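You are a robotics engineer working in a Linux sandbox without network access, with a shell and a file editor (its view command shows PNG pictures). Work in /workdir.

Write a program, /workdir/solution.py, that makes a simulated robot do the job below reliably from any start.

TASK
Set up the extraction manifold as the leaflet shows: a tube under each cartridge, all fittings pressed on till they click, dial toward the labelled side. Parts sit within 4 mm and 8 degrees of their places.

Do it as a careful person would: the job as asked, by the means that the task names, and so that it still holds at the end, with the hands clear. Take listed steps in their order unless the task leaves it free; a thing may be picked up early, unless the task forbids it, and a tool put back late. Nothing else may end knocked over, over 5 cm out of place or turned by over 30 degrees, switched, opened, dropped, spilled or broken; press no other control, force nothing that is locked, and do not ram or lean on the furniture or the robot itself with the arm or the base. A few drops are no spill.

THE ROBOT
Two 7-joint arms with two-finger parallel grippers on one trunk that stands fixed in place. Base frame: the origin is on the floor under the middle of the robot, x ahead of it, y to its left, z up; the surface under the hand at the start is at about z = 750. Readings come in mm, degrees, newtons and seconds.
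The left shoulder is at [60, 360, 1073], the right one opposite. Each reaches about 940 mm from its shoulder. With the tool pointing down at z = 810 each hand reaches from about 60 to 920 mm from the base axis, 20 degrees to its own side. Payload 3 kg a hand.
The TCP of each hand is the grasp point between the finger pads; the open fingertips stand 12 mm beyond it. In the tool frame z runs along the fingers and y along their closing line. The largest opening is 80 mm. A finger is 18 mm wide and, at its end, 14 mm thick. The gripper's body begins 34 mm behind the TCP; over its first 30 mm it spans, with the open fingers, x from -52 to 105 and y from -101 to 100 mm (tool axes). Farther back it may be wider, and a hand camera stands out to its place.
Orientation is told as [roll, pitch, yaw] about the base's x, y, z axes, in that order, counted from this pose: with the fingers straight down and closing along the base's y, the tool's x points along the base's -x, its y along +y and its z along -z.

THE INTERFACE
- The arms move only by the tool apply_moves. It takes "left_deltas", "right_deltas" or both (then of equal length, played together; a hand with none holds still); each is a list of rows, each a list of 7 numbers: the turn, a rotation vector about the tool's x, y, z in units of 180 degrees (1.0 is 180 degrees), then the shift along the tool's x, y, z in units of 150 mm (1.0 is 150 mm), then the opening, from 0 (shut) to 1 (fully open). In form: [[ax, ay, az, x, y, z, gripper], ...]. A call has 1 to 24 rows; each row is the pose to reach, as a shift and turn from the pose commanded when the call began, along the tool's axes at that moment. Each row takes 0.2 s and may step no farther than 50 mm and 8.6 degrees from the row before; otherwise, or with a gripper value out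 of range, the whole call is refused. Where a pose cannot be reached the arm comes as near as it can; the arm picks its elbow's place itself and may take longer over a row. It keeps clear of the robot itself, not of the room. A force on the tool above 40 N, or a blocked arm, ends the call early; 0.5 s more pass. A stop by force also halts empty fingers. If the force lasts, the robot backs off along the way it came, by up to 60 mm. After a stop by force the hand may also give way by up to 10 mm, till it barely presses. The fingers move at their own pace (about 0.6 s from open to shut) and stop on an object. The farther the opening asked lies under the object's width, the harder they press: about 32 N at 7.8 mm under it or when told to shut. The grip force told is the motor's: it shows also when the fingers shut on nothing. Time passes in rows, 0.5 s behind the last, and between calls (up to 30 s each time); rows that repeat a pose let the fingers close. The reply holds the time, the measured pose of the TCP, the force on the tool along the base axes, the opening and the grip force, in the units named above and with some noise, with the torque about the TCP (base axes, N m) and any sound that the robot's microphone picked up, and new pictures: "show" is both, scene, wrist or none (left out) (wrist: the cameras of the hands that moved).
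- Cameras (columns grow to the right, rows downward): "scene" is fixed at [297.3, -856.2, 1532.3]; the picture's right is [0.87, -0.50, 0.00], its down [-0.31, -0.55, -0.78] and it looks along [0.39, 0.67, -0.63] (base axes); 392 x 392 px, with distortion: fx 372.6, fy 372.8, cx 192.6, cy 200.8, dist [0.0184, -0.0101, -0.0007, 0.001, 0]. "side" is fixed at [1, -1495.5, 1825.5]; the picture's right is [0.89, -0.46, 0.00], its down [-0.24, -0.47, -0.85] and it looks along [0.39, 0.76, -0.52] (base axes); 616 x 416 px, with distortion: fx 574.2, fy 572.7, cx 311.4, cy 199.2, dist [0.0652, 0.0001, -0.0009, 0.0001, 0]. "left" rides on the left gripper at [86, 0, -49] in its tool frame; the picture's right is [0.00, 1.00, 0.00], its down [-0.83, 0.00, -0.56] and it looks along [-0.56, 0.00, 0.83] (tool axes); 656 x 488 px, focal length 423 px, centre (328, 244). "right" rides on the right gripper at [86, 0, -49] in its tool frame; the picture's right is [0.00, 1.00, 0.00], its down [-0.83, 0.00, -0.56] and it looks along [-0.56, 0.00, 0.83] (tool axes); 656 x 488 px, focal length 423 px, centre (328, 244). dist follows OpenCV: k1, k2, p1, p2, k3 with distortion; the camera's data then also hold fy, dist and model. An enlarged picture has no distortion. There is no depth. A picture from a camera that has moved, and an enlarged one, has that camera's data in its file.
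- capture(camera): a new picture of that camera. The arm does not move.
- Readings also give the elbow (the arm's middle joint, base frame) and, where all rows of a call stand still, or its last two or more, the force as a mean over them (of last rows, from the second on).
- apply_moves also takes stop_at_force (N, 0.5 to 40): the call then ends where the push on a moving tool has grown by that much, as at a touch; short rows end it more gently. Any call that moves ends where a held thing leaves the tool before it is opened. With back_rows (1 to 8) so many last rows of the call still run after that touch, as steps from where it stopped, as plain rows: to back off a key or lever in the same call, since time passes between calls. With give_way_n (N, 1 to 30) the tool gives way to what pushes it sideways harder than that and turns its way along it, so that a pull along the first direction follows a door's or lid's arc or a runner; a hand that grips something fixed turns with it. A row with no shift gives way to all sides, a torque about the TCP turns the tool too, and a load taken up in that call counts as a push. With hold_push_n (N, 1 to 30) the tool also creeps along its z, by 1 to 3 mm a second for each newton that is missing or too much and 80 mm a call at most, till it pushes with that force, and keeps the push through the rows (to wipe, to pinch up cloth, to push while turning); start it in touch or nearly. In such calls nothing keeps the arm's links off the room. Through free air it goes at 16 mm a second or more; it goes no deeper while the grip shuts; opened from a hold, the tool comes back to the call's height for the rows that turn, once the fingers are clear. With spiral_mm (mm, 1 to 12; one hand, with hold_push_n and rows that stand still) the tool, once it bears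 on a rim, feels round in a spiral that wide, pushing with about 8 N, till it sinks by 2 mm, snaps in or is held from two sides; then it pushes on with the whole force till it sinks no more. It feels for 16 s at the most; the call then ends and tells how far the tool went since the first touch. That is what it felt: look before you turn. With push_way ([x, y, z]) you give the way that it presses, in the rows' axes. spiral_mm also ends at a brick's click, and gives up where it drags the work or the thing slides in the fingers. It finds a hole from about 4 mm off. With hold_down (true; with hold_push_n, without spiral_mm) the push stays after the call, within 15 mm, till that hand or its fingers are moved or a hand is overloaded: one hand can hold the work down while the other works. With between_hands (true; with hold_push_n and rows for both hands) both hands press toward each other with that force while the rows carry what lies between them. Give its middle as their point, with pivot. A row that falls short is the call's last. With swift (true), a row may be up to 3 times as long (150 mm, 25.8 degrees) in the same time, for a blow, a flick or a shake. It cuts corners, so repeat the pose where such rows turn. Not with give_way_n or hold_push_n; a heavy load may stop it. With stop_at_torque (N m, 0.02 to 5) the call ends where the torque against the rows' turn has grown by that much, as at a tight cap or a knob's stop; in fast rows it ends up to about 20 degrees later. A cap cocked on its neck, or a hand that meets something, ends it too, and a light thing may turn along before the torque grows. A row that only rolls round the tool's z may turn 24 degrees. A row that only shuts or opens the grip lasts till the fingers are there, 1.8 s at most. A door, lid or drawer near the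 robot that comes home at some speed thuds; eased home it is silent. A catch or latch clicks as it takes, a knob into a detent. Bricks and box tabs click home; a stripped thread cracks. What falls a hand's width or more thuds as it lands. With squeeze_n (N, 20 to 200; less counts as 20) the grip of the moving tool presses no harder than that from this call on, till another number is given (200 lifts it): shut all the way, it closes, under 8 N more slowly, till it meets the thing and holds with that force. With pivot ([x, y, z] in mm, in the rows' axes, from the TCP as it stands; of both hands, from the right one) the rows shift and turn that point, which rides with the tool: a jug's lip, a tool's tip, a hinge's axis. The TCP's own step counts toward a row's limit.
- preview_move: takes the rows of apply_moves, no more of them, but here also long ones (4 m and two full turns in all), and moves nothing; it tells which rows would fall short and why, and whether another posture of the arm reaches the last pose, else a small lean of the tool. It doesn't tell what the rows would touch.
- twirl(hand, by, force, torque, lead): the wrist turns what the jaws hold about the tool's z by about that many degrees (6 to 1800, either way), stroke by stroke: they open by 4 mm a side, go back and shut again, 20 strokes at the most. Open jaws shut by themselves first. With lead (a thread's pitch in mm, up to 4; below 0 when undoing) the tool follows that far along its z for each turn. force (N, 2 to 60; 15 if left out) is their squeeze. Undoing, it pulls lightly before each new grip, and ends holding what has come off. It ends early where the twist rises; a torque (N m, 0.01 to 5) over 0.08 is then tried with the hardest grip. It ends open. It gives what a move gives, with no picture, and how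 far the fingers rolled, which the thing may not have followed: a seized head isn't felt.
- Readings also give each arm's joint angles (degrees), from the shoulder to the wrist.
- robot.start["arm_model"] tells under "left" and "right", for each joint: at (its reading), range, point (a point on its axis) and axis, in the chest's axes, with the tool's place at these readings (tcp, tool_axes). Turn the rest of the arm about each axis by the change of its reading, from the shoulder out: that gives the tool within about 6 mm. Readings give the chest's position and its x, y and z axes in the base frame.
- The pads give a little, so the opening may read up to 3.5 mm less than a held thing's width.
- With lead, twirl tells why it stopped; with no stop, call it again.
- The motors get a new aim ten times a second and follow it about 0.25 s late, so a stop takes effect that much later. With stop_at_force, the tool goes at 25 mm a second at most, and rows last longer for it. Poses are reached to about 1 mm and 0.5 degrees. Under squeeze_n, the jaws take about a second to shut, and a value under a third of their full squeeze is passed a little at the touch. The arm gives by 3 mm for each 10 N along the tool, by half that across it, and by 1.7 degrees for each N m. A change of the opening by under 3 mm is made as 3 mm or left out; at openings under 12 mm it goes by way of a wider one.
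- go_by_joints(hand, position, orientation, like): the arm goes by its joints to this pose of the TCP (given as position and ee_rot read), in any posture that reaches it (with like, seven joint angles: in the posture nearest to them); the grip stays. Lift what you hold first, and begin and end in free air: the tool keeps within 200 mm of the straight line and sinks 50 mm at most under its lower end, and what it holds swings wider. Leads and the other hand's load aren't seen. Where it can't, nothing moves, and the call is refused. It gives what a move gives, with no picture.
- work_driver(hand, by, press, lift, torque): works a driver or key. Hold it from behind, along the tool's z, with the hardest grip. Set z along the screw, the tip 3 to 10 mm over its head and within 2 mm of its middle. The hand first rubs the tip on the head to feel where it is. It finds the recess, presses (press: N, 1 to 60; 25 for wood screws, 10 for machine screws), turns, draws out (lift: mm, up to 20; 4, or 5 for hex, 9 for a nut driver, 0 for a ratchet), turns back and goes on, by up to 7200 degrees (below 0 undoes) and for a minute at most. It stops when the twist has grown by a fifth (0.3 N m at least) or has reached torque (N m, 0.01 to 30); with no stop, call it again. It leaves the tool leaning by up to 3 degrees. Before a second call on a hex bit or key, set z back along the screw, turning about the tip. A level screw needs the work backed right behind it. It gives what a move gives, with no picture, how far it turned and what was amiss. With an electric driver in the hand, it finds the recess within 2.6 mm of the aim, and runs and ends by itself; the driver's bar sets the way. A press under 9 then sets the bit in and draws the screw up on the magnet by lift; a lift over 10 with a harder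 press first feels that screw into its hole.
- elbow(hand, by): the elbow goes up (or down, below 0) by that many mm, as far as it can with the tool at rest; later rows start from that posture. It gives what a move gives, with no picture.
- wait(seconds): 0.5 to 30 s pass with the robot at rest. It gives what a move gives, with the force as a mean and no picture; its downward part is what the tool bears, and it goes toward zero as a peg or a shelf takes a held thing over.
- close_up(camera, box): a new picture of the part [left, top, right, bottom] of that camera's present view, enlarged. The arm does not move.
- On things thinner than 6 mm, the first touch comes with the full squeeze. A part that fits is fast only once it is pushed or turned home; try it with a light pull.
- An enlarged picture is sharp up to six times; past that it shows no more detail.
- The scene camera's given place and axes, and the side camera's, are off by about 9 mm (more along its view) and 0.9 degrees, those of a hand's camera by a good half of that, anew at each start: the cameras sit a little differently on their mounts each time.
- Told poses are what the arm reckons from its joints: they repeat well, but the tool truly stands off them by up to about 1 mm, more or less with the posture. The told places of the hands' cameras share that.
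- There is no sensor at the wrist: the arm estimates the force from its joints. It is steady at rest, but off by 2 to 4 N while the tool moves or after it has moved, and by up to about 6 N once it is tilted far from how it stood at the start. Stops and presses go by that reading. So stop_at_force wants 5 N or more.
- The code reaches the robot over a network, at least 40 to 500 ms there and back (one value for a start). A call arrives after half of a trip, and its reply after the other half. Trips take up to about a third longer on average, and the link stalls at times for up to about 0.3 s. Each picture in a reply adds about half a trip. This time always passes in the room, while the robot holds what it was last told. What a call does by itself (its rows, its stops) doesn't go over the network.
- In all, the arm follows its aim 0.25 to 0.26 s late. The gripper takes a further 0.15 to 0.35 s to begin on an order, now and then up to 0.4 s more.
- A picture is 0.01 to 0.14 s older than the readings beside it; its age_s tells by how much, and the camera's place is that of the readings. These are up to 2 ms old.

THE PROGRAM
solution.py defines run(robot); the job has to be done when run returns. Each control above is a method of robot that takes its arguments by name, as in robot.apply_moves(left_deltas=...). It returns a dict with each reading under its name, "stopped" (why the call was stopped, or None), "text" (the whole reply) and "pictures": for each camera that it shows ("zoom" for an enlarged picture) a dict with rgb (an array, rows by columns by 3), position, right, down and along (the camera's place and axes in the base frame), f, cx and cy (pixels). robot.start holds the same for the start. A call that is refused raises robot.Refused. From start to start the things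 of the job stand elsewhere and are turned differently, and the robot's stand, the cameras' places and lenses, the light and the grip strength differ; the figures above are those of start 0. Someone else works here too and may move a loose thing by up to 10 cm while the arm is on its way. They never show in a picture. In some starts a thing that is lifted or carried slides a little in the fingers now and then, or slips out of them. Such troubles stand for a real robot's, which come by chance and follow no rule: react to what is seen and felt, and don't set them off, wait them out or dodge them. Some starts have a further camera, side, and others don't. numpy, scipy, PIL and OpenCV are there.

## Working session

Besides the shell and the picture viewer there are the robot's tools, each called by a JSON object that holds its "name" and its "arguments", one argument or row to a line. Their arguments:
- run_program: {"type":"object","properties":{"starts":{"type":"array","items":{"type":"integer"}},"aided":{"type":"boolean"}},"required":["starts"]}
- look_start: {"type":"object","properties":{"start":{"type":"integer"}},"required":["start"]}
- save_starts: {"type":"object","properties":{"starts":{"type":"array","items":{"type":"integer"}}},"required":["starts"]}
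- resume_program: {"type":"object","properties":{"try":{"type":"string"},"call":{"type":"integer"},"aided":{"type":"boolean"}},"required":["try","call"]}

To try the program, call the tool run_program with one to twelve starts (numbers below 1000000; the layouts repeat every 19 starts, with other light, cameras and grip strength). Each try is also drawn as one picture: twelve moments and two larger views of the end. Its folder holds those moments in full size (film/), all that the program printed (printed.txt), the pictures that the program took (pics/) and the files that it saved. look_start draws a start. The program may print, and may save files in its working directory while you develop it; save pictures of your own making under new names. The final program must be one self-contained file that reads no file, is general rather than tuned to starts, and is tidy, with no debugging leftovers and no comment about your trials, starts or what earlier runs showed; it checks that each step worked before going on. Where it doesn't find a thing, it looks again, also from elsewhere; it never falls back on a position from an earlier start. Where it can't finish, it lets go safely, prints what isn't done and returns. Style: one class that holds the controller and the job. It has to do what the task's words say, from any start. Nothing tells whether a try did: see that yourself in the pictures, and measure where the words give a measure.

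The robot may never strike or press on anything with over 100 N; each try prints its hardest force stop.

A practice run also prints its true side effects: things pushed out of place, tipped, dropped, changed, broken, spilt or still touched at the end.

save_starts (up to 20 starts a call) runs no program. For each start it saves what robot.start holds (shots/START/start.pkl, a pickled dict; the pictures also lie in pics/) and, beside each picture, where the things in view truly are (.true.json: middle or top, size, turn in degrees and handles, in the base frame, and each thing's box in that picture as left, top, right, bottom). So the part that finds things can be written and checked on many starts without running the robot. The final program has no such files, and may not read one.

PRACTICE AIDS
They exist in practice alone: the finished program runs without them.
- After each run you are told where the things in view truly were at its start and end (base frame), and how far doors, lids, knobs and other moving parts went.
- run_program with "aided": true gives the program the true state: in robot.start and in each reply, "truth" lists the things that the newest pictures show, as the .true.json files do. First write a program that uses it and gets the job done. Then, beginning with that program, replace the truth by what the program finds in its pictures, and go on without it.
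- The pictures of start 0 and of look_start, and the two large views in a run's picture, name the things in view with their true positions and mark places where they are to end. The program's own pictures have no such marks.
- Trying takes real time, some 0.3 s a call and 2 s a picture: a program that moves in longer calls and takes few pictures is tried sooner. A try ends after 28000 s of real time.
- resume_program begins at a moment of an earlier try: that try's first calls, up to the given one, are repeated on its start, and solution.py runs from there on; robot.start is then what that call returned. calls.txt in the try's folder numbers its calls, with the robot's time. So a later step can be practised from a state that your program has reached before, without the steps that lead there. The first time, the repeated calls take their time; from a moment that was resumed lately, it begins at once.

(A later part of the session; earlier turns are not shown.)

```bash
cd /workdir; cat src/c_arm.py src/d_class.py
```

```text
# ---------------------------------------------------------------- arms

def chain(arm, joints):
    """The joints' places and axes and the tool's pose, for many postures at once."""
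    pose, places, axes = np.tile(arm.chest, (len(joints), 1, 1)), [], []
    for point, axis, angle in zip(arm.point, arm.axis, np.radians(joints - arm.at).T):
        places.append(pose[:, :3, :3] @ point + pose[:, :3, 3])
        axes.append(pose[:, :3, :3] @ axis)
        turn = np.tile(np.eye(4), (len(joints), 1, 1))
        turn[:, :3, :3] = Rotation.from_rotvec(np.outer(angle, axis)).as_matrix()
        turn[:, :3, 3] = point - turn[:, :3, :3] @ point
        pose = pose @ turn
    return np.stack(places, 1), np.stack(axes, 1), pose @ arm.tool


EASY_POSTURE = np.array([0, 10, 0, 110, 0, 65, -45])
STRAIN = np.array([0.1, 0.1, 1.5, 0.1, 0.4, 0.4, 0.1]) / 90 ** 2


def strain(arm, joints):
    """How awkward postures are: far from the easy one, or near a joint's end."""
    squeezed = np.maximum(0, 1 - np.minimum(joints - arm.low, arm.high - joints) / 12)
    return (joints - EASY_POSTURE) ** 2 @ STRAIN + (squeezed ** 2).sum(-1)


def postures(arm, tools, start=None):
    """Joint angles for many tool poses and whether they reach them: easy ones, or those nearest to `start`."""
    if start is None:
        side = np.sign(arm.axis[0][2])
        bearing = heading((tools[:, :3, 3] - carry(arm.chest, arm.point[0])).T)
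        roll = side * (bearing - heading(tools[:, :3, 1].T) + 90)
        joints = np.tile(EASY_POSTURE, (len(tools), 1)).astype(float)
        joints[:, 0], joints[:, 6] = side * bearing, (roll + 225) % 360 - 225
    else:
        joints = np.array(start, float)
    for count in range(32 if start is None else 8):
        joints = np.clip(joints, arm.low, arm.high)
        places, axes, now = chain(arm, joints)
        turn = Rotation.from_matrix(tools[:, :3, :3] @ now[:, :3, :3].transpose(0, 2, 1)).as_rotvec()
        error = np.c_[(tools[:, :3, 3] - now[:, :3, 3]) / 300, turn]
        levers = np.concatenate([np.cross(axes, now[:, None, :3, 3] - places) / 300, axes], 2)
        ease = np.zeros_like(joints)
        if start is None and count < 26:
            ease = np.radians(np.stack([strain(arm, joints - k) - strain(arm, joints + k) for k in np.eye(7)], 1) * 500)
            ease = np.clip(ease, -0.1, 0.1)
        miss = (error - np.einsum('nji,nj->ni', levers, ease))[..., None]
        step = ease + (levers @ np.linalg.solve(levers.transpose(0, 2, 1) @ levers + 0.002 * np.eye(6), miss))[..., 0]
        last, joints = joints, joints + np.degrees(step / np.maximum(1, np.abs(step).max(1, keepdims=True) / 0.35))
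    return last, norm(error, axis=1) < 0.005


def arm_balls(places):
    """Balls that cover the wrist and the forearm."""
    forearm = [[*(places[5] + (places[3] - places[5]) * share), 65] for share in (0, 0.2, 0.45, 0.7, 1)]
    return np.array(forearm + [[*places[6], 56]])


def glide(start, end, shift, turn):
    """Poses on the straight way from start to end, slower toward both ends."""
    distance, angle = gap(start, end)
    count = int(np.ceil(1.5 * max(distance / shift, angle / turn, 0.01)))
    shares = np.arange(1, count + 1) / count
    return [blend(start, end, share) for share in shares ** 2 * (3 - 2 * shares)]


def blend(start, end, share):
    return start @ twist(untwist(inv(start) @ end) * share)


def looking(eye, target, yaw=None):
    """The tool pose at which its camera looks from the eye at the target."""
    sight = np.subtract(target, eye)
    yaw = heading(sight) if yaw is None else yaw
    ahead = sight @ frame(yaw=yaw)[:3, 0]
    return frame(*eye, yaw, np.degrees(np.arctan2(-sight[2], ahead)) - 55.73) @ DOWN @ frame(*-CAMERA[:3, 3])


def room_at(tool, places, body, solids, most):
    """The room round an arm: `body` covers its hand in the tool frame, `places` are its joints'."""
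    for pose, balls in [(tool, group) for group in body] + [(frame(), arm_balls(places))]:
        most = room_around(pose, balls, solids, most) if most > 1 else most
    return most


# ---------------------------------------------------------------- grips

# The width in the jaws, the fingertips' height on a standing thing, the TCP's place along a lying one, its length.
GRIP = {'stopcock': (12, 26, 35, 37), 'plug': (12, 12, 26.5, 26), 'cartridge': (15.5, 44.5, 59, 76.5),
        'tube': (16, 78, 88, 100), 'gauge': (42, 33, 45, 66), 'carrier': (14, 78, 0, 0), 'lid': (16, 30, 0, 0)}
ROUND = ('plug', 'cartridge', 'tube')
PLAY = 10  # how much wider than the thing the jaws open


def upright(pose):
    return pose[2, 2] > 0.8


def pad_depth(tilt):
    """How far the pads of a tilted hand reach under its TCP."""
    return 12 * np.cos(np.radians(tilt)) + 9 * abs(np.sin(np.radians(tilt)))


def grip(take, width, cost, skew=0, held=None):
    """A way to take a thing: the tool in its frame before and after the jaws have shut, and what speaks against it."""
    slant = np.radians(abs(skew))
    return SimpleNamespace(take=take, held=take if held is None else held, width=width, cost=cost + slant * 2,
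                           opening=round(width / np.cos(slant) + 18 * np.tan(slant)) + PLAY)


def standing_grips(kind):
    width, tips, middle, _ = GRIP[kind]
    tilts = (0, -12) if kind == 'stopcock' else (0, -8, 8, -16, 16, -25)
    if kind == 'gauge':  # by the rim of its case, or by dial and back
        return ([grip(frame(back, z=middle, roll=roll) @ frame(yaw=spin, pitch=tilt) @ DOWN, width, abs(tilt) / 25 + abs(roll) / 80)
                 for spin in (0, 180) for tilt in tilts[:5] for roll in (0, -15, 15, -30, 30) for back in (0, 4)]
                + [grip(frame(z=middle + 5, yaw=spin, pitch=tilt) @ DOWN, 18, abs(tilt) / 25)
                   for spin in (-90, 90) for tilt in (*tilts, 25)])
    return [grip(frame(z=tips + pad_depth(tilt), yaw=spin, pitch=tilt) @ DOWN, width, abs(tilt) / 25)
            for spin in range(0, 360, 15 if kind in RACK_SEATS else 180) for tilt in tilts]


def lying_grips(kind, pose, to_stand):
    """To stand a thing up, the hand leans halfway toward its top; to shift it, any grip will do."""
    width, _, along, length = GRIP[kind]

    def tool(place, yaw, tilt):
        x, y, z = carry(pose, (0, 0, place))
        return inv(pose) @ frame(x, y, max(z - 6, BENCH + 0.8) + pad_depth(tilt), heading(pose[:3, 2]) + yaw, tilt) @ DOWN

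    if to_stand:
        return [grip(tool(along, 0, tilt), width, abs(tilt - 50) / 50) for tilt in (50, 52, 45, 40)]
    middle = 31 if kind == 'stopcock' else SHAPES[kind][0][2][2, 3]
    sides = [grip(tool(middle + shift, yaw + skew, tilt), width, abs(tilt) / 80 + abs(shift) / 20, skew, tool(middle + shift, yaw, tilt))
             for shift in ((-4, -20, -34) if length > 70 else (0, 4)) for yaw in (0, 180)
             for tilt in (0, -20, 20, 40) for skew in (0, -20, 20, -40, 40)]
    ends = [grip(tool(length / 2, yaw, tilt) @ frame(aside), length, 1.5 + abs(tilt) / 80 + abs(aside) / 10)
            for yaw in (-90, 90) for tilt in (0, -20, 20) for aside in (0, -5, 5) if length < 60 and tilt * aside == 0]
    return sides + ends

# ---------------------------------------------------------------- the job

# Where the cameras look from and at, left hand and right hand together.
OVERVIEWS = ((((380, 150, 1170), (600, 150)), ((380, -420, 1170), (620, -420))),
             (((520, 400, 1110), (590, 130)), ((520, -190, 1110), (600, -450))),
             (((560, 110, 1130), (600, 110)), ((560, -310, 1130), (600, -310))),
             (((520, -60, 1110), (590, 160)), ((500, -600, 1110), (590, -330))),
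             (((400, 90, 1000), (540, 90)), ((390, -280, 1000), (560, -280))))
PARKING = {'left': frame(330, 480, 1100) @ DOWN, 'right': frame(330, -520, 1100) @ DOWN}

NOWHERE = frame(9000)
NEEDED = {'tube': 5, 'cartridge': 5, 'stopcock': 5, 'plug': 1, 'gauge': 1}
STANDING = {'rack': [frame(z=BENCH, yaw=yaw) for yaw in range(-30, 31, 3)],
            'tank': [frame(z=BENCH, yaw=yaw) for yaw in range(-45, 46, 3)],
            'lid': [frame(z=BENCH + 4, yaw=yaw) for yaw in range(0, 360, 6)],
            'carrier': [frame(z=BENCH + 4, yaw=yaw) for yaw in range(-90, 90, 10)]}
LYING = {'stopcock': [frame(z=6, pitch=90) @ frame(yaw=spin) for spin in (107, -107)],
         'cartridge': [frame(z=7.25, pitch=87.55)], 'plug': [frame(z=6, pitch=90)], 'tube': [frame(z=8, pitch=90)],
         'gauge': [frame(z=9, pitch=90) @ frame(yaw=spin) for spin in (0, 180)]}

# How far a fit may shift a thing (x, y, z) and turn it (about x, y, z), and the shares of its edges that it must meet.
UPRIGHT = np.array([20, 20, 0.2, 0.05, 0.05, 10])
SEATED = np.array([1.2, 1.2, 0.4, 1, 1, 20])
LOOSE = np.array([10, 10, 1, 3, 3, 20])
IN_JAWS = np.array([0.4, 0.3, 1.5, 0.5, 2, 3])
SLID = np.array([5, 0.3, 5, 0.5, 15, 10])
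NEAR_MOUTH = np.array([2, 2, 0.5, 0.05, 0.05, 0.3])
SEEN, SURE, FIRM = 0.3, 0.48, 0.62

# The leaflet's steps: what goes on or into what, its seat there, and how far under the mouth that seat lies.
# A number stands for the thing that was placed in that step.
STEPS = [('carrier', 'tank', frame(z=8), 114),
         *(('tube', 'carrier', frame(y=y, z=4), 59) for y in PLACES[:5]),
         ('lid', 'tank', frame(z=113), 9),
         *(('stopcock', 'lid', frame(y=y, z=20), 8) for y in PLACES[:5]),
         ('plug', 'lid', frame(y=PLACES[5], z=20), 8),
         *(('cartridge', step, frame(z=29), 8) for step in range(7, 12)),
         ('gauge', 'lid', frame(37, z=21), 10)]
FITTINGS = ('stopcock', 'plug', 'cartridge', 'gauge')
RACK_DEPTH = {'stopcock': 8, 'plug': 8, 'cartridge': 29.5, 'tube': 40, 'gauge': 10}


def kind_of(name):
    return name.rstrip(' 0123456789')


class ManifoldJob:
    """Drives the robot, keeps track of where things are, and builds up the manifold."""

    def __init__(self, robot):
        self.robot, self.state = robot, robot.start
        self.arms = {hand: self.read_arm(robot.start['arm_model'][hand]) for hand in HANDS}
        self.opening = dict.fromkeys(HANDS, 80.0)
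        self.mount = dict.fromkeys(HANDS, frame())
        self.white = {}
        self.things = {}  # name: (what holds it, its pose there)
        self.placed = {}  # step: name
        self.working = 'right'
        self.tries = collections.Counter()

    # ---- what is where

    def read_arm(self, model):
        chest, tool = frame(*self.state['chest position']), frame(*model['tcp'])
        chest[:3, :3], tool[:3, :3] = (Rotation.from_matrix(np.transpose(axes)).as_matrix()
                                       for axes in (self.state['chest axes'], model['tool_axes']))
        low, high = np.transpose(model['range']) + [[4], [-4]]
        low[3] = 45  # an elbow any straighter gains no reach
        return SimpleNamespace(chest=chest, tool=tool, point=np.array(model['point']), axis=unit(np.array(model['axis'])),
                               at=np.array(model['at']), low=low, high=high)

    def joints(self, hand):
        return np.array(self.state[hand + '_joint angles'], float)

    def pose(self, name):
        if name is None:
            return frame()
        if name in HANDS:
            return frame(*self.state[name + '_position'], *self.state[name + '_ee_rot'][::-1]) @ DOWN
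        holder, pose = self.things[name]
        return self.pose(holder) @ pose

    def note(self, name, pose, holder=None):
        self.things[name] = holder, inv(self.pose(holder)) @ pose

    def held_by(self, holder):
        return [name for name, (other, _) in self.things.items() if other == holder]

    def shapes(self, without=()):
        return [solid for name in self.things if name not in without
                for solid in moved(self.pose(name), SHAPES[kind_of(name)])]

    def obstacles(self, without=()):
        keep_out = moved(self.pose('rack') if 'rack' in self.things else frame(500, z=BENCH), KEEP_OUT)
        return stack(self.shapes(without) + keep_out)

    # ---- moving

    def play(self, paths, **options):
        """Takes each hand through its tool poses; tells why it stopped, if it did."""
        starts = {hand: self.pose(hand) for hand in paths}
        length = max(map(len, paths.values()))
        for first in range(0, length, 24):
            rows = {}
            for hand, path in paths.items():
                part = [path[min(k, len(path) - 1)] for k in range(first, min(first + 24, length))]
                steps = [untwist(inv(starts[hand]) @ pose) for pose in part]
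                rows[hand + '_deltas'] = [np.r_[step[3:] / 180, step[:3] / 150, self.opening[hand] / 80].tolist()
                                          for step in steps]
                starts[hand] = part[-1]
            self.state = self.robot.apply_moves(**rows, **options)
            if self.state['stopped']:
                break
        return self.state['stopped']

    def move(self, hand, goal, pace=30, **options):
        return self.play({hand: glide(self.pose(hand), goal, pace, 6)}, **options)

    def set_jaws(self, hand, opening):
        self.opening[hand] = opening
        self.play({hand: [self.pose(hand)]})
        return self.state[hand + '_opening']

    def swing(self, hand, goal, posture):
        """Goes to the goal by the joints, which also sets the arm's posture."""
        yaw, pitch, roll = Rotation.from_matrix((goal @ DOWN)[:3, :3]).as_euler('ZYX', degrees=True)
        self.state = self.robot.go_by_joints(hand=hand, position=goal[:3, 3].tolist(),
                                             orientation=[roll, pitch, yaw], like=posture.tolist())
        return self.state['stopped']

    def body(self, hand):
        """Balls that cover the hand and what it holds, in the tool frame."""
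        loads = [cover(moved(self.things[name][1], SHAPES[kind_of(name)]), 12) for name in self.held_by(hand)]
        return loads + hand_balls(round(max(self.opening[hand], self.state[hand + '_opening'])))

    def overhead(self, hand, tool, posture, height):
        """The tool pose taken up to a height, drawn toward the shoulder as far as the reach asks, and its posture."""
        arm = self.arms[hand]
        inward = unit(carry(arm.chest, arm.point[0])[:2] - tool[:2, 3])
        tools = np.array([frame(*inward * pull, max(0, height - tool[2, 3])) @ tool
                          for pull in (0, 15, 30, 50, 80, 120, -40, -80)])
        joints, reached = postures(arm, tools, [posture] * len(tools))
        return tools[reached.argmax()], joints[reached.argmax()]

    def way(self, hand, start, goal, posture):
        """Tool poses and postures that lead from over the start to over the goal, as low as is clear of all things."""
        body, solids = self.body(hand), self.obstacles(self.held_by(hand))
        for height in np.arange(min(start[2, 3], goal[2, 3]), 1230, 25):
            up, first = self.overhead(hand, start, self.joints(hand), height)
            over, last = self.overhead(hand, goal, posture, height)
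            length = gap(up, over)[0] + 2.5 * np.abs(last - first).max()
            places, _, tools = chain(self.arms[hand], np.linspace(first, last, int(length / 25) + 2))
            if all(room_at(tool, at, body, solids, 18) >= 18 for tool, at in zip(tools, places)):
                break
        return up, over, first, last

    def travel(self, hand, goal, lift=0):
        """Goes straight up by `lift`, then over everything to the goal."""
        arm, now = self.arms[hand], self.pose(hand)
        (posture,), _ = postures(arm, goal[None])
        start = raised(now, lift)
        up, over, first, last = self.way(hand, start, goal, posture)
        rise = (glide(now, start, 30, 6) if lift else []) + glide(start, up, 60, 12) + [up]
        if abs(last[2] - first[2]) < 25 and abs(last[4] - first[4]) < 35:
            rows = int(max(gap(up, over)[0] / 55, np.abs(last - first).max() / 11)) + 1
            shares = np.arange(1, rows + 1) / rows
            across = list(chain(arm, first + np.outer(shares ** 2 * (3 - 2 * shares), last - first))[2][:-1])
            stop = self.play({hand: rise + across + [over, over] + glide(over, goal, 45, 12)}, swift=True)
        else:
            stop = (self.play({hand: rise}, swift=True) or self.swing(hand, over, last)
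                    or self.move(hand, goal, 45))
        if not stop and np.any(np.greater(gap(self.pose(hand), goal), (8, 3))):
            stop = self.move(hand, raised(self.pose(hand), 50)) or self.swing(hand, over, last) or self.move(hand, goal)
        if stop:
            raise RuntimeError(f'the {hand} arm was stopped on its way: {stop}')

    def park(self, hand):
        if gap(self.pose(hand), PARKING[hand])[0] > 20:
            self.travel(hand, PARKING[hand])

    # ---- seeing

    def look(self, hand, points=None):
        """A picture from the hand's camera; with points, enlarged to the part that holds them."""
        if points is None:
            picture = self.robot.capture(camera=hand)['pictures'][hand]
        else:
            whole = SimpleNamespace(pose=self.pose(hand) @ CAMERA @ self.mount[hand], focal=422.9, centre=SIZE / 2)
            pixels = np.clip(project(whole, points), 0, SIZE)
            half = SIZE / 2 * np.clip(((np.ptp(pixels, axis=0) + 44) / SIZE).max(), 1 / 6, 1)
            middle = np.clip((pixels.min(0) + pixels.max(0)) / 2, half, SIZE - half)
            picture = self.robot.close_up(camera=hand, box=np.r_[middle - half, middle + half].tolist())['pictures']['zoom']
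        told = frame(*picture['position'])
        told[:3, :3] = Rotation.from_matrix(np.c_[picture['right'], picture['down'], picture['along']]).as_matrix()
        rgb = np.ascontiguousarray(picture['rgb'])
        white = self.white.setdefault(hand, np.median(rgb.reshape(-1, 3), 0) + 1)
        return SimpleNamespace(rgb=rgb, image=balanced(rgb, white), told=told, pose=told @ self.mount[hand],
                               focal=picture['f'], centre=np.array([picture['cx'], picture['cy']]) - 0.5,
                               hand=moved(self.pose(hand), hand_shape(self.state[hand + '_opening'])))

    def overview(self):
        """Both hands go round the bench; gives each one's views."""
        views = {hand: [] for hand in HANDS}
        for stations in OVERVIEWS[:-1] if self.placed else OVERVIEWS:
            self.play({hand: glide(self.pose(hand), looking(eye, (*target, BENCH)), 90, 20)
                       for hand, (eye, target) in zip(HANDS, stations)}, swift=True)
            for hand in HANDS:
                views[hand].append(self.look(hand))
        return views
```

```bash
cd /workdir; cat src/e_find.py src/f_plan.py
```

```text
    def refit(self, name, views, slack):
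        """Fits a known thing anew; tells whether it was seen."""
        pose, score = fit(kind_of(name), self.pose(name), views, self.shapes([name]), slack)
        if score >= SEEN:
            self.note(name, pose, self.things[name][0])
        return score >= SEEN

    def add(self, kind, pose, holder=None):
        names = (f'{kind} {number}' for number in itertools.count(1))
        self.note(next(name for name in names if name not in self.things) if kind in NEEDED else kind, pose, holder)

    def forget(self, name):
        """A small thing is struck off; a big one, with what it holds, is put out of sight till it is found again."""
        self.placed = {step: other for step, other in self.placed.items() if other != name}
        if kind_of(name) in NEEDED:
            for other in self.held_by(name):
                self.forget(other)
            del self.things[name]
        else:
            self.things[name] = None, NOWHERE

    def count(self, kind):
        return sum(kind_of(name) == kind and pose is not NOWHERE for name, (_, pose) in self.things.items())

    def within_work(self, pose):
        """Whether a place is on the part of the bench that the job takes up."""
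        if 'rack' not in self.things:
            return 250 < pose[0, 3] < 1000 and abs(pose[1, 3]) < 800
        x, y, _ = carry(inv(self.pose('rack')), pose[:3, 3])
        return -170 < x < 215 and -850 < y < 380

    def accounted_for(self, view, pixel, colour):
        """Whether a known thing, or the hand, shows that colour there."""
        solids = stack(view.hand + self.shapes())
        rays = at_height(view, pixel + 3 * np.array([[0, 0], [1, 0], [-1, 0], [0, 1], [0, -1]]), BENCH)
        met, _ = cast(solids, view.pose[:3, 3], rays)
        return (solids.colour[met[met >= 0]] == colour).any()

    def guesses(self, kind, views, stances):
        """Patches of the kind's colour, the likeliest first, each with the poses that would explain it."""
        marks, guesses = (stances @ SHAPES[kind][0][2])[:, :3, 3], []
        for view in views:
            for pixel, area in spots(view, NAMES[SHAPES[kind][0][0]]):
                poses = stances.copy()
                poses[:, :3, 3] += at_height(view, pixel, marks[:, 2:]) - marks
                share = area / mark_areas(kind, poses, view)
                alike = likeness(kind, poses, view) * (share > 0.25) * (share < 1.5)
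                if alike.max() > 0.25 and self.within_work(poses[alike.argmax()]):
                    guesses.append((alike.max(), view, pixel, poses[np.argsort(-alike)[:18 if kind == 'carrier' else 4]]))
        return [guess[1:] for guess in sorted(guesses, key=lambda guess: -guess[0])]

    def find(self, kind, number, views, stances, slack):
        """Adds things of a kind until there are that many: clear fits at once, fair ones if none is better."""
        def take(pose, score, least):
            vacant = room_around(pose @ SHAPES[kind][0][2], np.zeros((1, 4)), self.obstacles(), 3) >= 3
            if score >= least and self.count(kind) < number and vacant:
                self.add(kind, pose)

        shape, fits = 'filled rack' if kind == 'rack' else kind, []
        for view, pixel, poses in self.guesses(shape, views, np.array(stances)) if self.count(kind) < number else ():
            if self.count(kind) >= number or len(fits) > 3 + 3 * number:
                break
            if not self.accounted_for(view, pixel, SHAPES[shape][0][0]):
                pose, score = best_fit(shape, poses, [view], self.shapes(), slack, (7, 5, 3, 2))
                if score > 0.8 * SEEN:
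                    fits.append(best_fit(shape, twins(shape, pose), views, self.shapes(), slack, (5, 3, 1.5)))
                    take(*fits[-1], SURE)
        for pose, score in sorted(fits, key=lambda each: -each[1]):
            take(pose, score, SEEN)

    def find_all(self, views):
        """Finds what is not yet known, and what lies loose or in the rack anew."""
        for name in self.held_by(None) + self.held_by('rack'):
            if kind_of(name) in NEEDED or name != 'rack' and not self.refit(name, views, UPRIGHT):
                self.forget(name)
        for kind, stances in STANDING.items():
            self.find(kind, 1, views, stances, UPRIGHT)
        for kind, seats in RACK_SEATS.items():
            for seat in seats if 'rack' in self.things else ():
                spins = range(0, 360, 45) if kind == 'stopcock' else (0,)
                poses = np.array([self.pose('rack') @ seat @ frame(yaw=spin) for spin in spins])
                if max(likeness(kind, poses, view).max() for view in views) > 0.15:
                    pose, score = best_fit(kind, poses, views, self.shapes(), SEATED, (3, 2))
                    if score >= SEEN:
                        self.add(kind, pose, 'rack')
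        for kind, number in NEEDED.items():
            stances = [frame(z=BENCH, yaw=yaw) @ stance for yaw in range(0, 360, 15) for stance in LYING[kind]]
            self.find(kind, number, views, stances, LOOSE)

    # ---- planning

    def feasible(self, hand, tools, costs, openings, solids, lift):
        """Yields those tool poses that the open hand can come to and rise from, the likeliest first.

        Each comes as its index, its cost, and that cost with the want of room round the hand added.
        """
        arm = self.arms[hand]
        joints, reached = postures(arm, tools)
        for nearby in (tools @ frame(z=-60), raised(tools, lift + 15)) if reached.any() else ():
            reached[reached] &= postures(arm, nearby[reached], joints[reached])[1] if reached.any() else False
        costs, places = np.where(reached, costs + strain(arm, joints), np.inf), chain(arm, joints)[0]
        for k in np.argsort(costs)[:np.isfinite(costs).sum()]:
            room, back = 9, -tools[k, :3, 2]
            for shift in (0 * back, 20 * back, 60 * back, (0, 0, 15), (0, 0, lift + 15)):
                if room >= 2.5:
                    room = room_at(frame(*shift) @ tools[k], places[k] + shift, hand_balls(openings[k]), solids, room)
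            if room >= 2.5:
                yield k, costs[k], costs[k] + ((9 - room) / 6.5) ** 2

    def grips(self, hand, name, start, to_stand, lift):
        """The grips by which the hand can take a thing at `start`, or the one that it has, with their costs."""
        kind, (holder, held), usable = kind_of(name), self.things[name], {}
        if holder in HANDS:
            return [(grip(inv(held), self.state[hand + '_opening'] + 1, 0), 0)] if holder == hand else []
        ways = standing_grips(kind) if upright(start) else lying_grips(kind, start, to_stand)
        found = self.feasible(hand, np.array([start @ way.take for way in ways]), np.array([way.cost for way in ways]),
                              [way.opening for way in ways], self.obstacles([name]), lift)
        for k, _, cost in sorted(found, key=lambda each: each[2]):
            alike = ways[k].held[2] if kind in ROUND else ways[k].held  # a round thing can be turned as need be
            usable.setdefault((alike.round(2) + 0).tobytes(), (ways[k], cost + 0.2 * (hand != self.working)))
        return list(usable.values())

    def transfer(self, name, start, host, seats, depth, costs=0):
        """The best hand and grip that take a thing from `start` to one of the seats on the host, if any do."""
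        solids, best = self.obstacles([name]), None
        goals, costs = self.pose(host) @ np.array(seats), np.broadcast_to(costs, len(seats))
        lift = RACK_DEPTH.get(kind_of(name), 10) if self.things[name][0] == 'rack' else 10
        for hand in HANDS:
            usable = self.grips(hand, name, start, upright(goals[0]), lift)
            pairs = list(itertools.product(usable[:1000 // len(goals) + 3], range(len(goals))))
            if not pairs:
                continue
            found = self.feasible(hand, np.array([goals[goal] @ way.held for (way, _), goal in pairs]),
                                  np.array([cost + costs[goal] for (_, cost), goal in pairs]),
                                  [round(way.width) + PLAY for (way, _), _ in pairs], solids, depth)
            for tried, (k, least, cost) in enumerate(found):
                if best and least + tried / 100 >= best.cost:
                    break
                if not best or cost < best.cost:
                    (way, _), goal = pairs[k]
                    best = SimpleNamespace(name=name, hand=hand, grip=way, host=host, seat=seats[goal],
                                           depth=depth, lift=lift, cost=cost)
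        return best

    def to_seat(self, name, start, step):
        """The move that does a step of the leaflet."""
        kind, host, seat, depth = step
        spins = range(0, 360, 15) if kind in ROUND else (0, 180) if kind == 'carrier' else (0,)
        if upright(start) and kind_of(name) == kind:
            return self.transfer(name, start, host, [seat @ frame(yaw=spin) for spin in spins], depth)

    def to_rack(self, name, start, toward):
        """The move that stands a thing in a free hole of the rack, as near to a point as may be."""
        kind, rack = kind_of(name), self.pose('rack')
        taken = [self.things[other][1][:2, 3] for other in self.held_by('rack')]
        farthest = norm(start[:2, 3] - toward) - 20 if self.things[name][0] == 'rack' else np.inf
        seats = [seat @ frame(yaw=spin) for seat in RACK_SEATS.get(kind, ()) for spin in range(0, 360, 15)
                 if all(norm(seat[:2, 3] - place) > 12 for place in taken) and norm((rack @ seat)[:2, 3] - toward) < farthest]
        if seats:
            costs = [norm((rack @ seat)[:2, 3] - toward) / 50 for seat in seats]
            return self.transfer(name, start, 'rack', seats, RACK_DEPTH[kind], costs)

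    def turned(self, name, start, step):
        """The move that turns a thing in its hole, so that it can be taken as the step needs it."""
        if self.things[name][0] == 'rack' and kind_of(name) not in ROUND:
            hole = min(RACK_SEATS[kind_of(name)], key=lambda seat: gap(self.pose('rack') @ seat, start)[0])
            seats = np.array([hole @ frame(yaw=spin) for spin in range(0, 360, 30)])
            costs = np.array([getattr(self.to_seat(name, self.pose('rack') @ seat, step), 'cost', np.inf) for seat in seats])
            return self.transfer(name, start, 'rack', seats, RACK_DEPTH[kind_of(name)], costs)

    def to_bench(self, name, start, toward):
        """The move that lays a lying thing down elsewhere, where it can be taken for standing up."""
        kind, solids, rack = kind_of(name), self.obstacles([name]), self.pose('rack')
        if upright(start) or kind not in LYING:
            return None
        flat = min((frame(yaw=heading(start[:3, 2])) @ stance for stance in LYING[kind]), key=lambda pose: gap(pose, start)[1])
        if kind in ROUND:
            flat = flat @ frame(yaw=heading((inv(flat) @ start)[:3, 0]))
        flat[:2, 3] -= (flat @ SHAPES[kind][0][2])[:2, 3]
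        body, way = cover(SHAPES[kind], 10, -1), lying_grips(kind, raised(flat, BENCH), True)[0]
        spots = (frame(-80, y, 0, yaw) @ flat for y in range(-270, 300, 45) for yaw in range(0, 360, 30))
        seats = np.array([seat for seat in spots if room_around(rack @ seat, body, solids, 25) >= 25]).reshape(-1, 4, 4)
        costs = np.full(len(seats), np.inf)
        for hand in HANDS if len(seats) else ():
            for k, _, cost in self.feasible(hand, rack @ seats @ way.take, np.abs(seats[:, 1, 3]) / 500,
                                            [way.opening] * len(seats), solids, 10):
                costs[k] = min(costs[k], cost)
        if np.isfinite(costs).any():
            return self.transfer(name, start, 'rack', seats[np.isfinite(costs)], 0, costs[np.isfinite(costs)])

    def plan(self, step):
        """The next move toward a step: the step itself, a stop on the way, or clearing a neighbour away."""
        kind, host, seat, _ = step
        toward = (self.pose(host) @ seat)[:2, 3]
        free = sorted((name for name in self.things if name not in [*self.placed.values(), 'rack', 'tank']),
                      key=lambda name: norm(self.pose(name)[:2, 3] - toward))
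        wanted = self.held_by(self.working) or [name for name in free if kind_of(name) == kind and self.count(kind)]
        nearby = [name for name in free if name not in wanted and kind_of(name) in RACK_SEATS and not upright(self.pose(name))
                  and any(gap(self.pose(name), self.pose(other))[0] < 200 and not upright(self.pose(other)) for other in wanted)]
        for names, how, aim in ((wanted, self.to_seat, step), (wanted, self.to_rack, toward), (wanted, self.turned, step),
                                (wanted, self.to_bench, toward), (nearby, self.to_rack, toward), (nearby, self.to_bench, toward)):
            for name in names:
                move = how(name, self.pose(name), aim) if self.tries[name, how] < 2 or how != self.to_bench else None
                if move:
                    self.tries[name, how] += 1
                    return move
        raise RuntimeError(f'no {kind} can be reached' if wanted else f'no {kind} is to be seen')
```

```bash
cd /workdir; cat src/g_work.py; cat dev/x_hook.py
```

```text
    # ---- handling

    def close_look(self, hand, name, more=()):
        return self.look(hand, np.vstack([skin(moved(self.pose(name), SHAPES[kind_of(name)]), 50), *more]))

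    def check_tank(self, hand):
        """Only the label and the barb tell where the glass is, and they show best from the front."""
        self.travel(hand, self.pose('tank') @ looking((-190, 70, 190), (-47, 45, 20), 0))
        if not self.refit('tank', [self.close_look(hand, 'tank')], UPRIGHT):
            raise RuntimeError('the tank is not where it was')

    def check_at_rest(self, hand, name):
        """Looks closely where a thing stands or lies."""
        kind, pose = kind_of(name), self.pose(name)
        if upright(pose):
            seen = self.refit(name, [self.close_look(hand, name)], SEATED if kind in NEEDED else UPRIGHT)
        else:
            poses = twins(kind, pose)
            view = self.close_look(hand, name, [carry(each, [(0, 0, 0), (0, 0, GRIP[kind][3])]) for each in poses])
            pose, score = best_fit(kind, poses, [view], self.shapes([name]), LOOSE * [1, 1, 0.2, 0.5, 0.5, 1], (6, 4, 2, 1.2, 1.2))
            self.note(name, pose)
            seen = score >= SEEN
        if not seen:
            self.forget(name)
            raise RuntimeError(f'the {kind} is not where it should be')

    def check_in_jaws(self, hand, name, view):
        """Looks how a thing sits in the jaws; it may have slid or turned between the pads."""
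        kind, tool, others = kind_of(name), self.pose(hand), self.shapes([name])
        pose, score = fit(kind, self.pose(name), [view], others, IN_JAWS, axes=tool)
        if score < FIRM:
            slid = [tool @ frame(x, 0, z, pitch=pitch) @ self.things[name][1]
                    for x in (-6, 0, 6) for z in (-3, 3, 9) for pitch in range(-45, 46, 15)]
            other, better = best_fit(kind, slid, [view], others, SLID, (5, 3, 2, 1.2), tool)
            if better > score + 0.1:
                pose, score = other, better
        if score < SEEN:
            raise RuntimeError(f'the {kind} is not seen in the jaws')
        self.note(name, pose, hand)

    def take(self, move):
        """Takes the thing up; tells False, with nothing touched, if it lies otherwise than was thought."""
        name, hand, way = move.name, move.hand, move.grip
        if hand != self.working:
            self.park(self.working)
        self.working, self.opening[hand] = hand, way.opening
        if move.host == 'tank':
            self.check_tank(hand)
        planned = self.pose(name) @ way.take
        self.travel(hand, planned @ frame(z=-60))
        self.check_at_rest(hand, name)
        tool = self.pose(name) @ way.take
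        if np.any(np.greater(gap(tool, planned), (4, 8))):
            return False
        tool = frame(*tool[:2, 3], planned[2, 3], untwist(tool @ inv(planned))[5]) @ frame(*-planned[:3, 3]) @ planned
        if self.move(hand, tool @ frame(z=-25), 20) or self.move(hand, tool, 8, stop_at_force=10):
            self.move(hand, tool @ frame(z=-60))
            raise RuntimeError(f'the hand met something on its way to the {kind_of(name)}')
        off = untwist(inv(self.pose(hand)) @ self.pose(name) @ way.take)
        if not -4.5 < self.set_jaws(hand, 0) - way.width < 2:
            self.set_jaws(hand, way.opening)
            self.move(hand, tool @ frame(z=-60))
            raise RuntimeError(f'the {kind_of(name)} was missed')
        self.things[name] = hand, twist(off * [1, 0, 1, 0, 1, 0]) @ inv(way.held)
        return True

    def holding(self, move, seat, height):
        """The tool pose that holds the thing so high over its seat."""
        return raised(seat, height) @ inv(self.things[move.name][1])

    def aim(self, move):
        """Brings the thing just over the mouth, looking from two heights; gives its seat as it shows from there."""
        name, hand, host = move.name, move.hand, move.host
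        seat, views = self.pose(host) @ move.seat, []
        mouth = frame(*raised(seat, move.depth)[:3, 3])
        self.travel(hand, self.holding(move, seat, move.depth + (45 if host == 'rack' else 15)), move.lift)
        for look in range(2):
            if look:
                self.move(hand, self.holding(move, seat, move.depth + 4), 15)
            views.append(self.close_look(hand, name, [carry(mouth, list(itertools.product((-15, 15), (-35, 35), [0])))]))
            self.check_in_jaws(hand, name, views[-1])
            if np.any(np.greater(gap(inv(self.things[name][1]), move.grip.held), (4, 5))):
                return None
            views[-1].hand += moved(self.pose(name), SHAPES[kind_of(name)])
            if move.depth and host not in ('tank', 'carrier'):
                pose, score = fit(kind_of(host), self.pose(host), views, self.shapes([name, host]), NEAR_MOUTH, axes=mouth)
                if score >= SEEN:
                    seat = pose @ move.seat
                elif host != 'rack':
                    raise RuntimeError(f'the {kind_of(host)} is not where it was')
        return seat

    def insert(self, move, seat):
        """Lowers the thing into its seat; if it bears on the rim, it feels round for the way in."""
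        name, hand = move.name, move.hand

        def is_in():
            print('  height', round(self.pose(name)[2, 3] - seat[2, 3], 1))
            return self.pose(name)[2, 3] - seat[2, 3] < max(move.depth - 3, 3)

        self.move(hand, self.holding(move, seat, -2), 8, stop_at_force=8)
        if not is_in() and move.depth:
            self.play({hand: [self.pose(hand)] * 4}, hold_push_n=8, spiral_mm=4, push_way=(-self.pose(hand)[2, :3]).tolist())
            self.ease(hand)
            if is_in():
                self.move(hand, raised(self.pose(hand), seat[2, 3] - 2 - self.pose(name)[2, 3]), 8, stop_at_force=8)
        if not is_in():
            self.move(hand, self.holding(move, seat, move.depth + 15))
            raise RuntimeError(f'the {kind_of(name)} does not go in')

    def ease(self, hand):
        """Takes back the push that the arm, like a spring, still holds."""
        if self.state[hand + '_ft_force'][2] > 4:
            self.move(hand, raised(self.pose(hand), 0.3 * self.state[hand + '_ft_force'][2]))

    def put(self, move):
        """Brings the held thing to its seat and lets go; tells False, still holding it, if it has slid in the jaws."""
        name, hand = move.name, move.hand
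        seat = self.aim(move)
        if seat is None:
            return False
        self.insert(move, seat)
        if move.host != 'rack' and kind_of(name) in FITTINGS:
            self.move(hand, raised(self.pose(hand), seat[2, 3] - 10 - self.pose(name)[2, 3]), 2, stop_at_force=28)
            print('  height', round(self.pose(name)[2, 3] - seat[2, 3], 1))
        self.ease(hand)
        self.things[name] = move.host, move.seat
        self.set_jaws(hand, round(move.grip.width) + PLAY)
        self.move(hand, raised(self.pose(hand), 45), 20)
        self.check_at_rest(hand, name)
        return True

    # ---- the whole job

    def survey(self):
        views = self.overview()
        for hand in HANDS if not self.things else ():
            self.mount[hand] = camera_mount(views[hand])
        self.find_all([view for pair in zip(*views.values()) for view in pair])
        self.park('left' if self.working == 'right' else 'right')

    def recover(self):
        """After a setback: strikes off what has left the jaws, and looks the bench over again."""
        hand = self.working
        for name in self.held_by(hand):
            if self.state[hand + '_opening'] < 5:
                self.forget(name)
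        if not self.held_by(hand):
            self.travel(hand, PARKING[hand], 30)
            self.opening = dict.fromkeys(HANDS, 80)
            self.survey()

    def build(self):
        setbacks = 0
        while len(self.placed) < len(STEPS):
            step = min(set(range(len(STEPS))) - set(self.placed))
            kind, host, seat, depth = STEPS[step]
            host = self.placed.get(host, host)
            try:
                move = self.plan((kind, host, seat, depth))
                if (self.held_by(move.hand) or self.take(move)) and self.put(move) and move.host == host:
                    self.placed[step] = move.name
            except RuntimeError:
                setbacks += 1
                if setbacks > 3:
                    raise
                self.recover()


def run(robot):
    job = ManifoldJob(robot)
    job.survey()
    job.build()

# ================= development hook
import sys, pickle, base64, zlib, time, traceback
from PIL import Image
np.set_printoptions(suppress=True, precision=1, linewidth=200)
DEV = SimpleNamespace(calls=0, pics=0, job=None, move=0, quiet=False)
_print = print
def print(*a):
    _print(*a, file=open('log.txt', 'a'))
    if str(a[0]).startswith(('DONE', 'FAILED', 'TROUBLE')): _print(*a)
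def _tl(T):
    y, p, r = Rotation.from_matrix((T @ DOWN)[:3, :3]).as_euler('ZYX', degrees=True)
    return '%.0f/%.0f' % (y, p) + ('r%.0f' % r if abs(r) > 3 else '')
class Spy:
    def __init__(self, robot):
        self.robot, self.start, self.Refused = robot, robot.start, robot.Refused
    def __getattr__(self, what):
        def call(**kw):
            DEV.calls += 1
            r = getattr(self.robot, what)(**kw)
            if what in ('capture', 'close_up', 'preview_move'): return r
            hand = kw.get('hand') or ('left' if 'left_deltas' in kw else 'right')
            opts = {k: v for k, v in kw.items() if 'deltas' not in k and k not in ('hand', 'position', 'orientation', 'like')}
            extra = {k: v for k, v in r.items() if not k.startswith(('left', 'right', 'chest', 'stopped')) and k not in ('pictures', 'text', 'time_s', 'stopped', 'truth')}
            print('   #%d t%.0f %s %s n%d %s p%s F%s o%.1f g%.0f %s %s' % (DEV.calls, r['time_s'], hand[0], what[:5], len(kw.get(hand + '_deltas', ())), opts or '', np.array(r[hand + '_position']),
                  np.array(r[hand + '_ft_force']), r[hand + '_opening'], r[hand + '_grip_force'], (r['stopped'] or '').replace('the force on the tool changed by as much as was asked', 'FORCE').replace('; the commanded pose is now the measured one', '')[:150], extra or ''))
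            if 'hold_push_n' in kw or 'click' in r['text'] or 'thud' in r['text']: print('TEXT', repr([l for l in r['text'].split('\n') if not l.startswith(('left', 'right', 'chest', 'time_s'))]))
            return r
        return call
_fit = fit
def fit(kind, pose, views, others, slack, reaches=(4, 2, 1.2, 1.2), axes=None):
    p, sc = _fit(kind, pose, views, others, slack, reaches, axes)
    if hasattr(views[-1], 'fits') and not DEV.quiet:
        views = views[-1:]
        views[0].fits.append(dict(kind=kind, before=pose, pose=p, score=sc, others=others, slack=slack, reaches=reaches, axes=axes))
        print('  fit v%d %s %.2f d%s r%s' % (views[0].number, kind, sc, p[:3, 3] - pose[:3, 3], untwist(p @ inv(pose))[3:]))
        pickle.dump({k: v for k, v in vars(views[0]).items() if k not in ('image', 'rgb')}, open('v%03d.pkl' % views[0].number, 'wb'))
    return p, sc
_best_fit = best_fit
def best_fit(kind, poses, *how):
    if len(poses) <= 4: return _best_fit(kind, poses, *how)
    DEV.quiet = True
    res = [fit(kind, pose, *how) for pose in poses]
    DEV.quiet = False
    return fit(kind, poses[max(range(len(res)), key=lambda k: res[k][1])], *how)
_recover = ManifoldJob.recover
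def recover(self):
    print('TROUBLE step %d call %d' % (len(self.placed), DEV.calls), repr(sys.exc_info()[1])[:150].replace('RuntimeError', ''))
    _recover(self)
    print('  found', {k: self.count(k) for k in [*NEEDED, *STANDING]})
ManifoldJob.recover = recover
_look = ManifoldJob.look
def look(self, hand, points=None):
    v = _look(self, hand, points)
    if points is not None:
        v.fits, v.number, v.white, v.tool = [], DEV.calls, self.white[hand], self.pose(hand)
        Image.fromarray(v.rgb).save('v%03d.jpg' % v.number, quality=95, subsampling=0)
    return v
ManifoldJob.look = look
_plan = ManifoldJob.plan
def plan(self, step):
    st = {k: v for k, v in vars(self).items() if k not in ('robot', 'state', 'tries')}
    pickle.dump((DEV.calls, st), open('state%04d.pkl' % DEV.calls, 'wb'))
    m = _plan(self, step)
    print('MOVE call %d t%.0f step %d: %s %s %s>%s to %s %s cost %.1f' % (DEV.calls, self.state['time_s'], len(self.placed), m.name, m.hand, _tl(self.pose(m.name) @ m.grip.take),
          _tl(self.pose(m.host) @ m.seat @ m.grip.held), m.host, m.seat[:3, 3], m.cost))
    return m
ManifoldJob.plan = plan
def run(robot):
    job = DEV.job = ManifoldJob.__new__(ManifoldJob)
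    try:
        if RESUME:
            DEV.calls, st = pickle.loads(zlib.decompress(base64.b64decode(RESUME)))
            st['things'] = {k: (h, NOWHERE if p[0, 3] > 8000 else p) for k, (h, p) in st['things'].items()}
            vars(job).update(st, robot=Spy(robot), state=robot.start, tries=collections.Counter())
        else:
            job.__init__(Spy(robot)); job.survey()
        job.build()
        print('DONE t%.0f' % job.state['time_s'])
    except Exception as e:
        print('FAILED step', len(job.placed), repr(e)[:200], '' if isinstance(e, RuntimeError) else traceback.format_exc().splitlines()[-6:-1])
```

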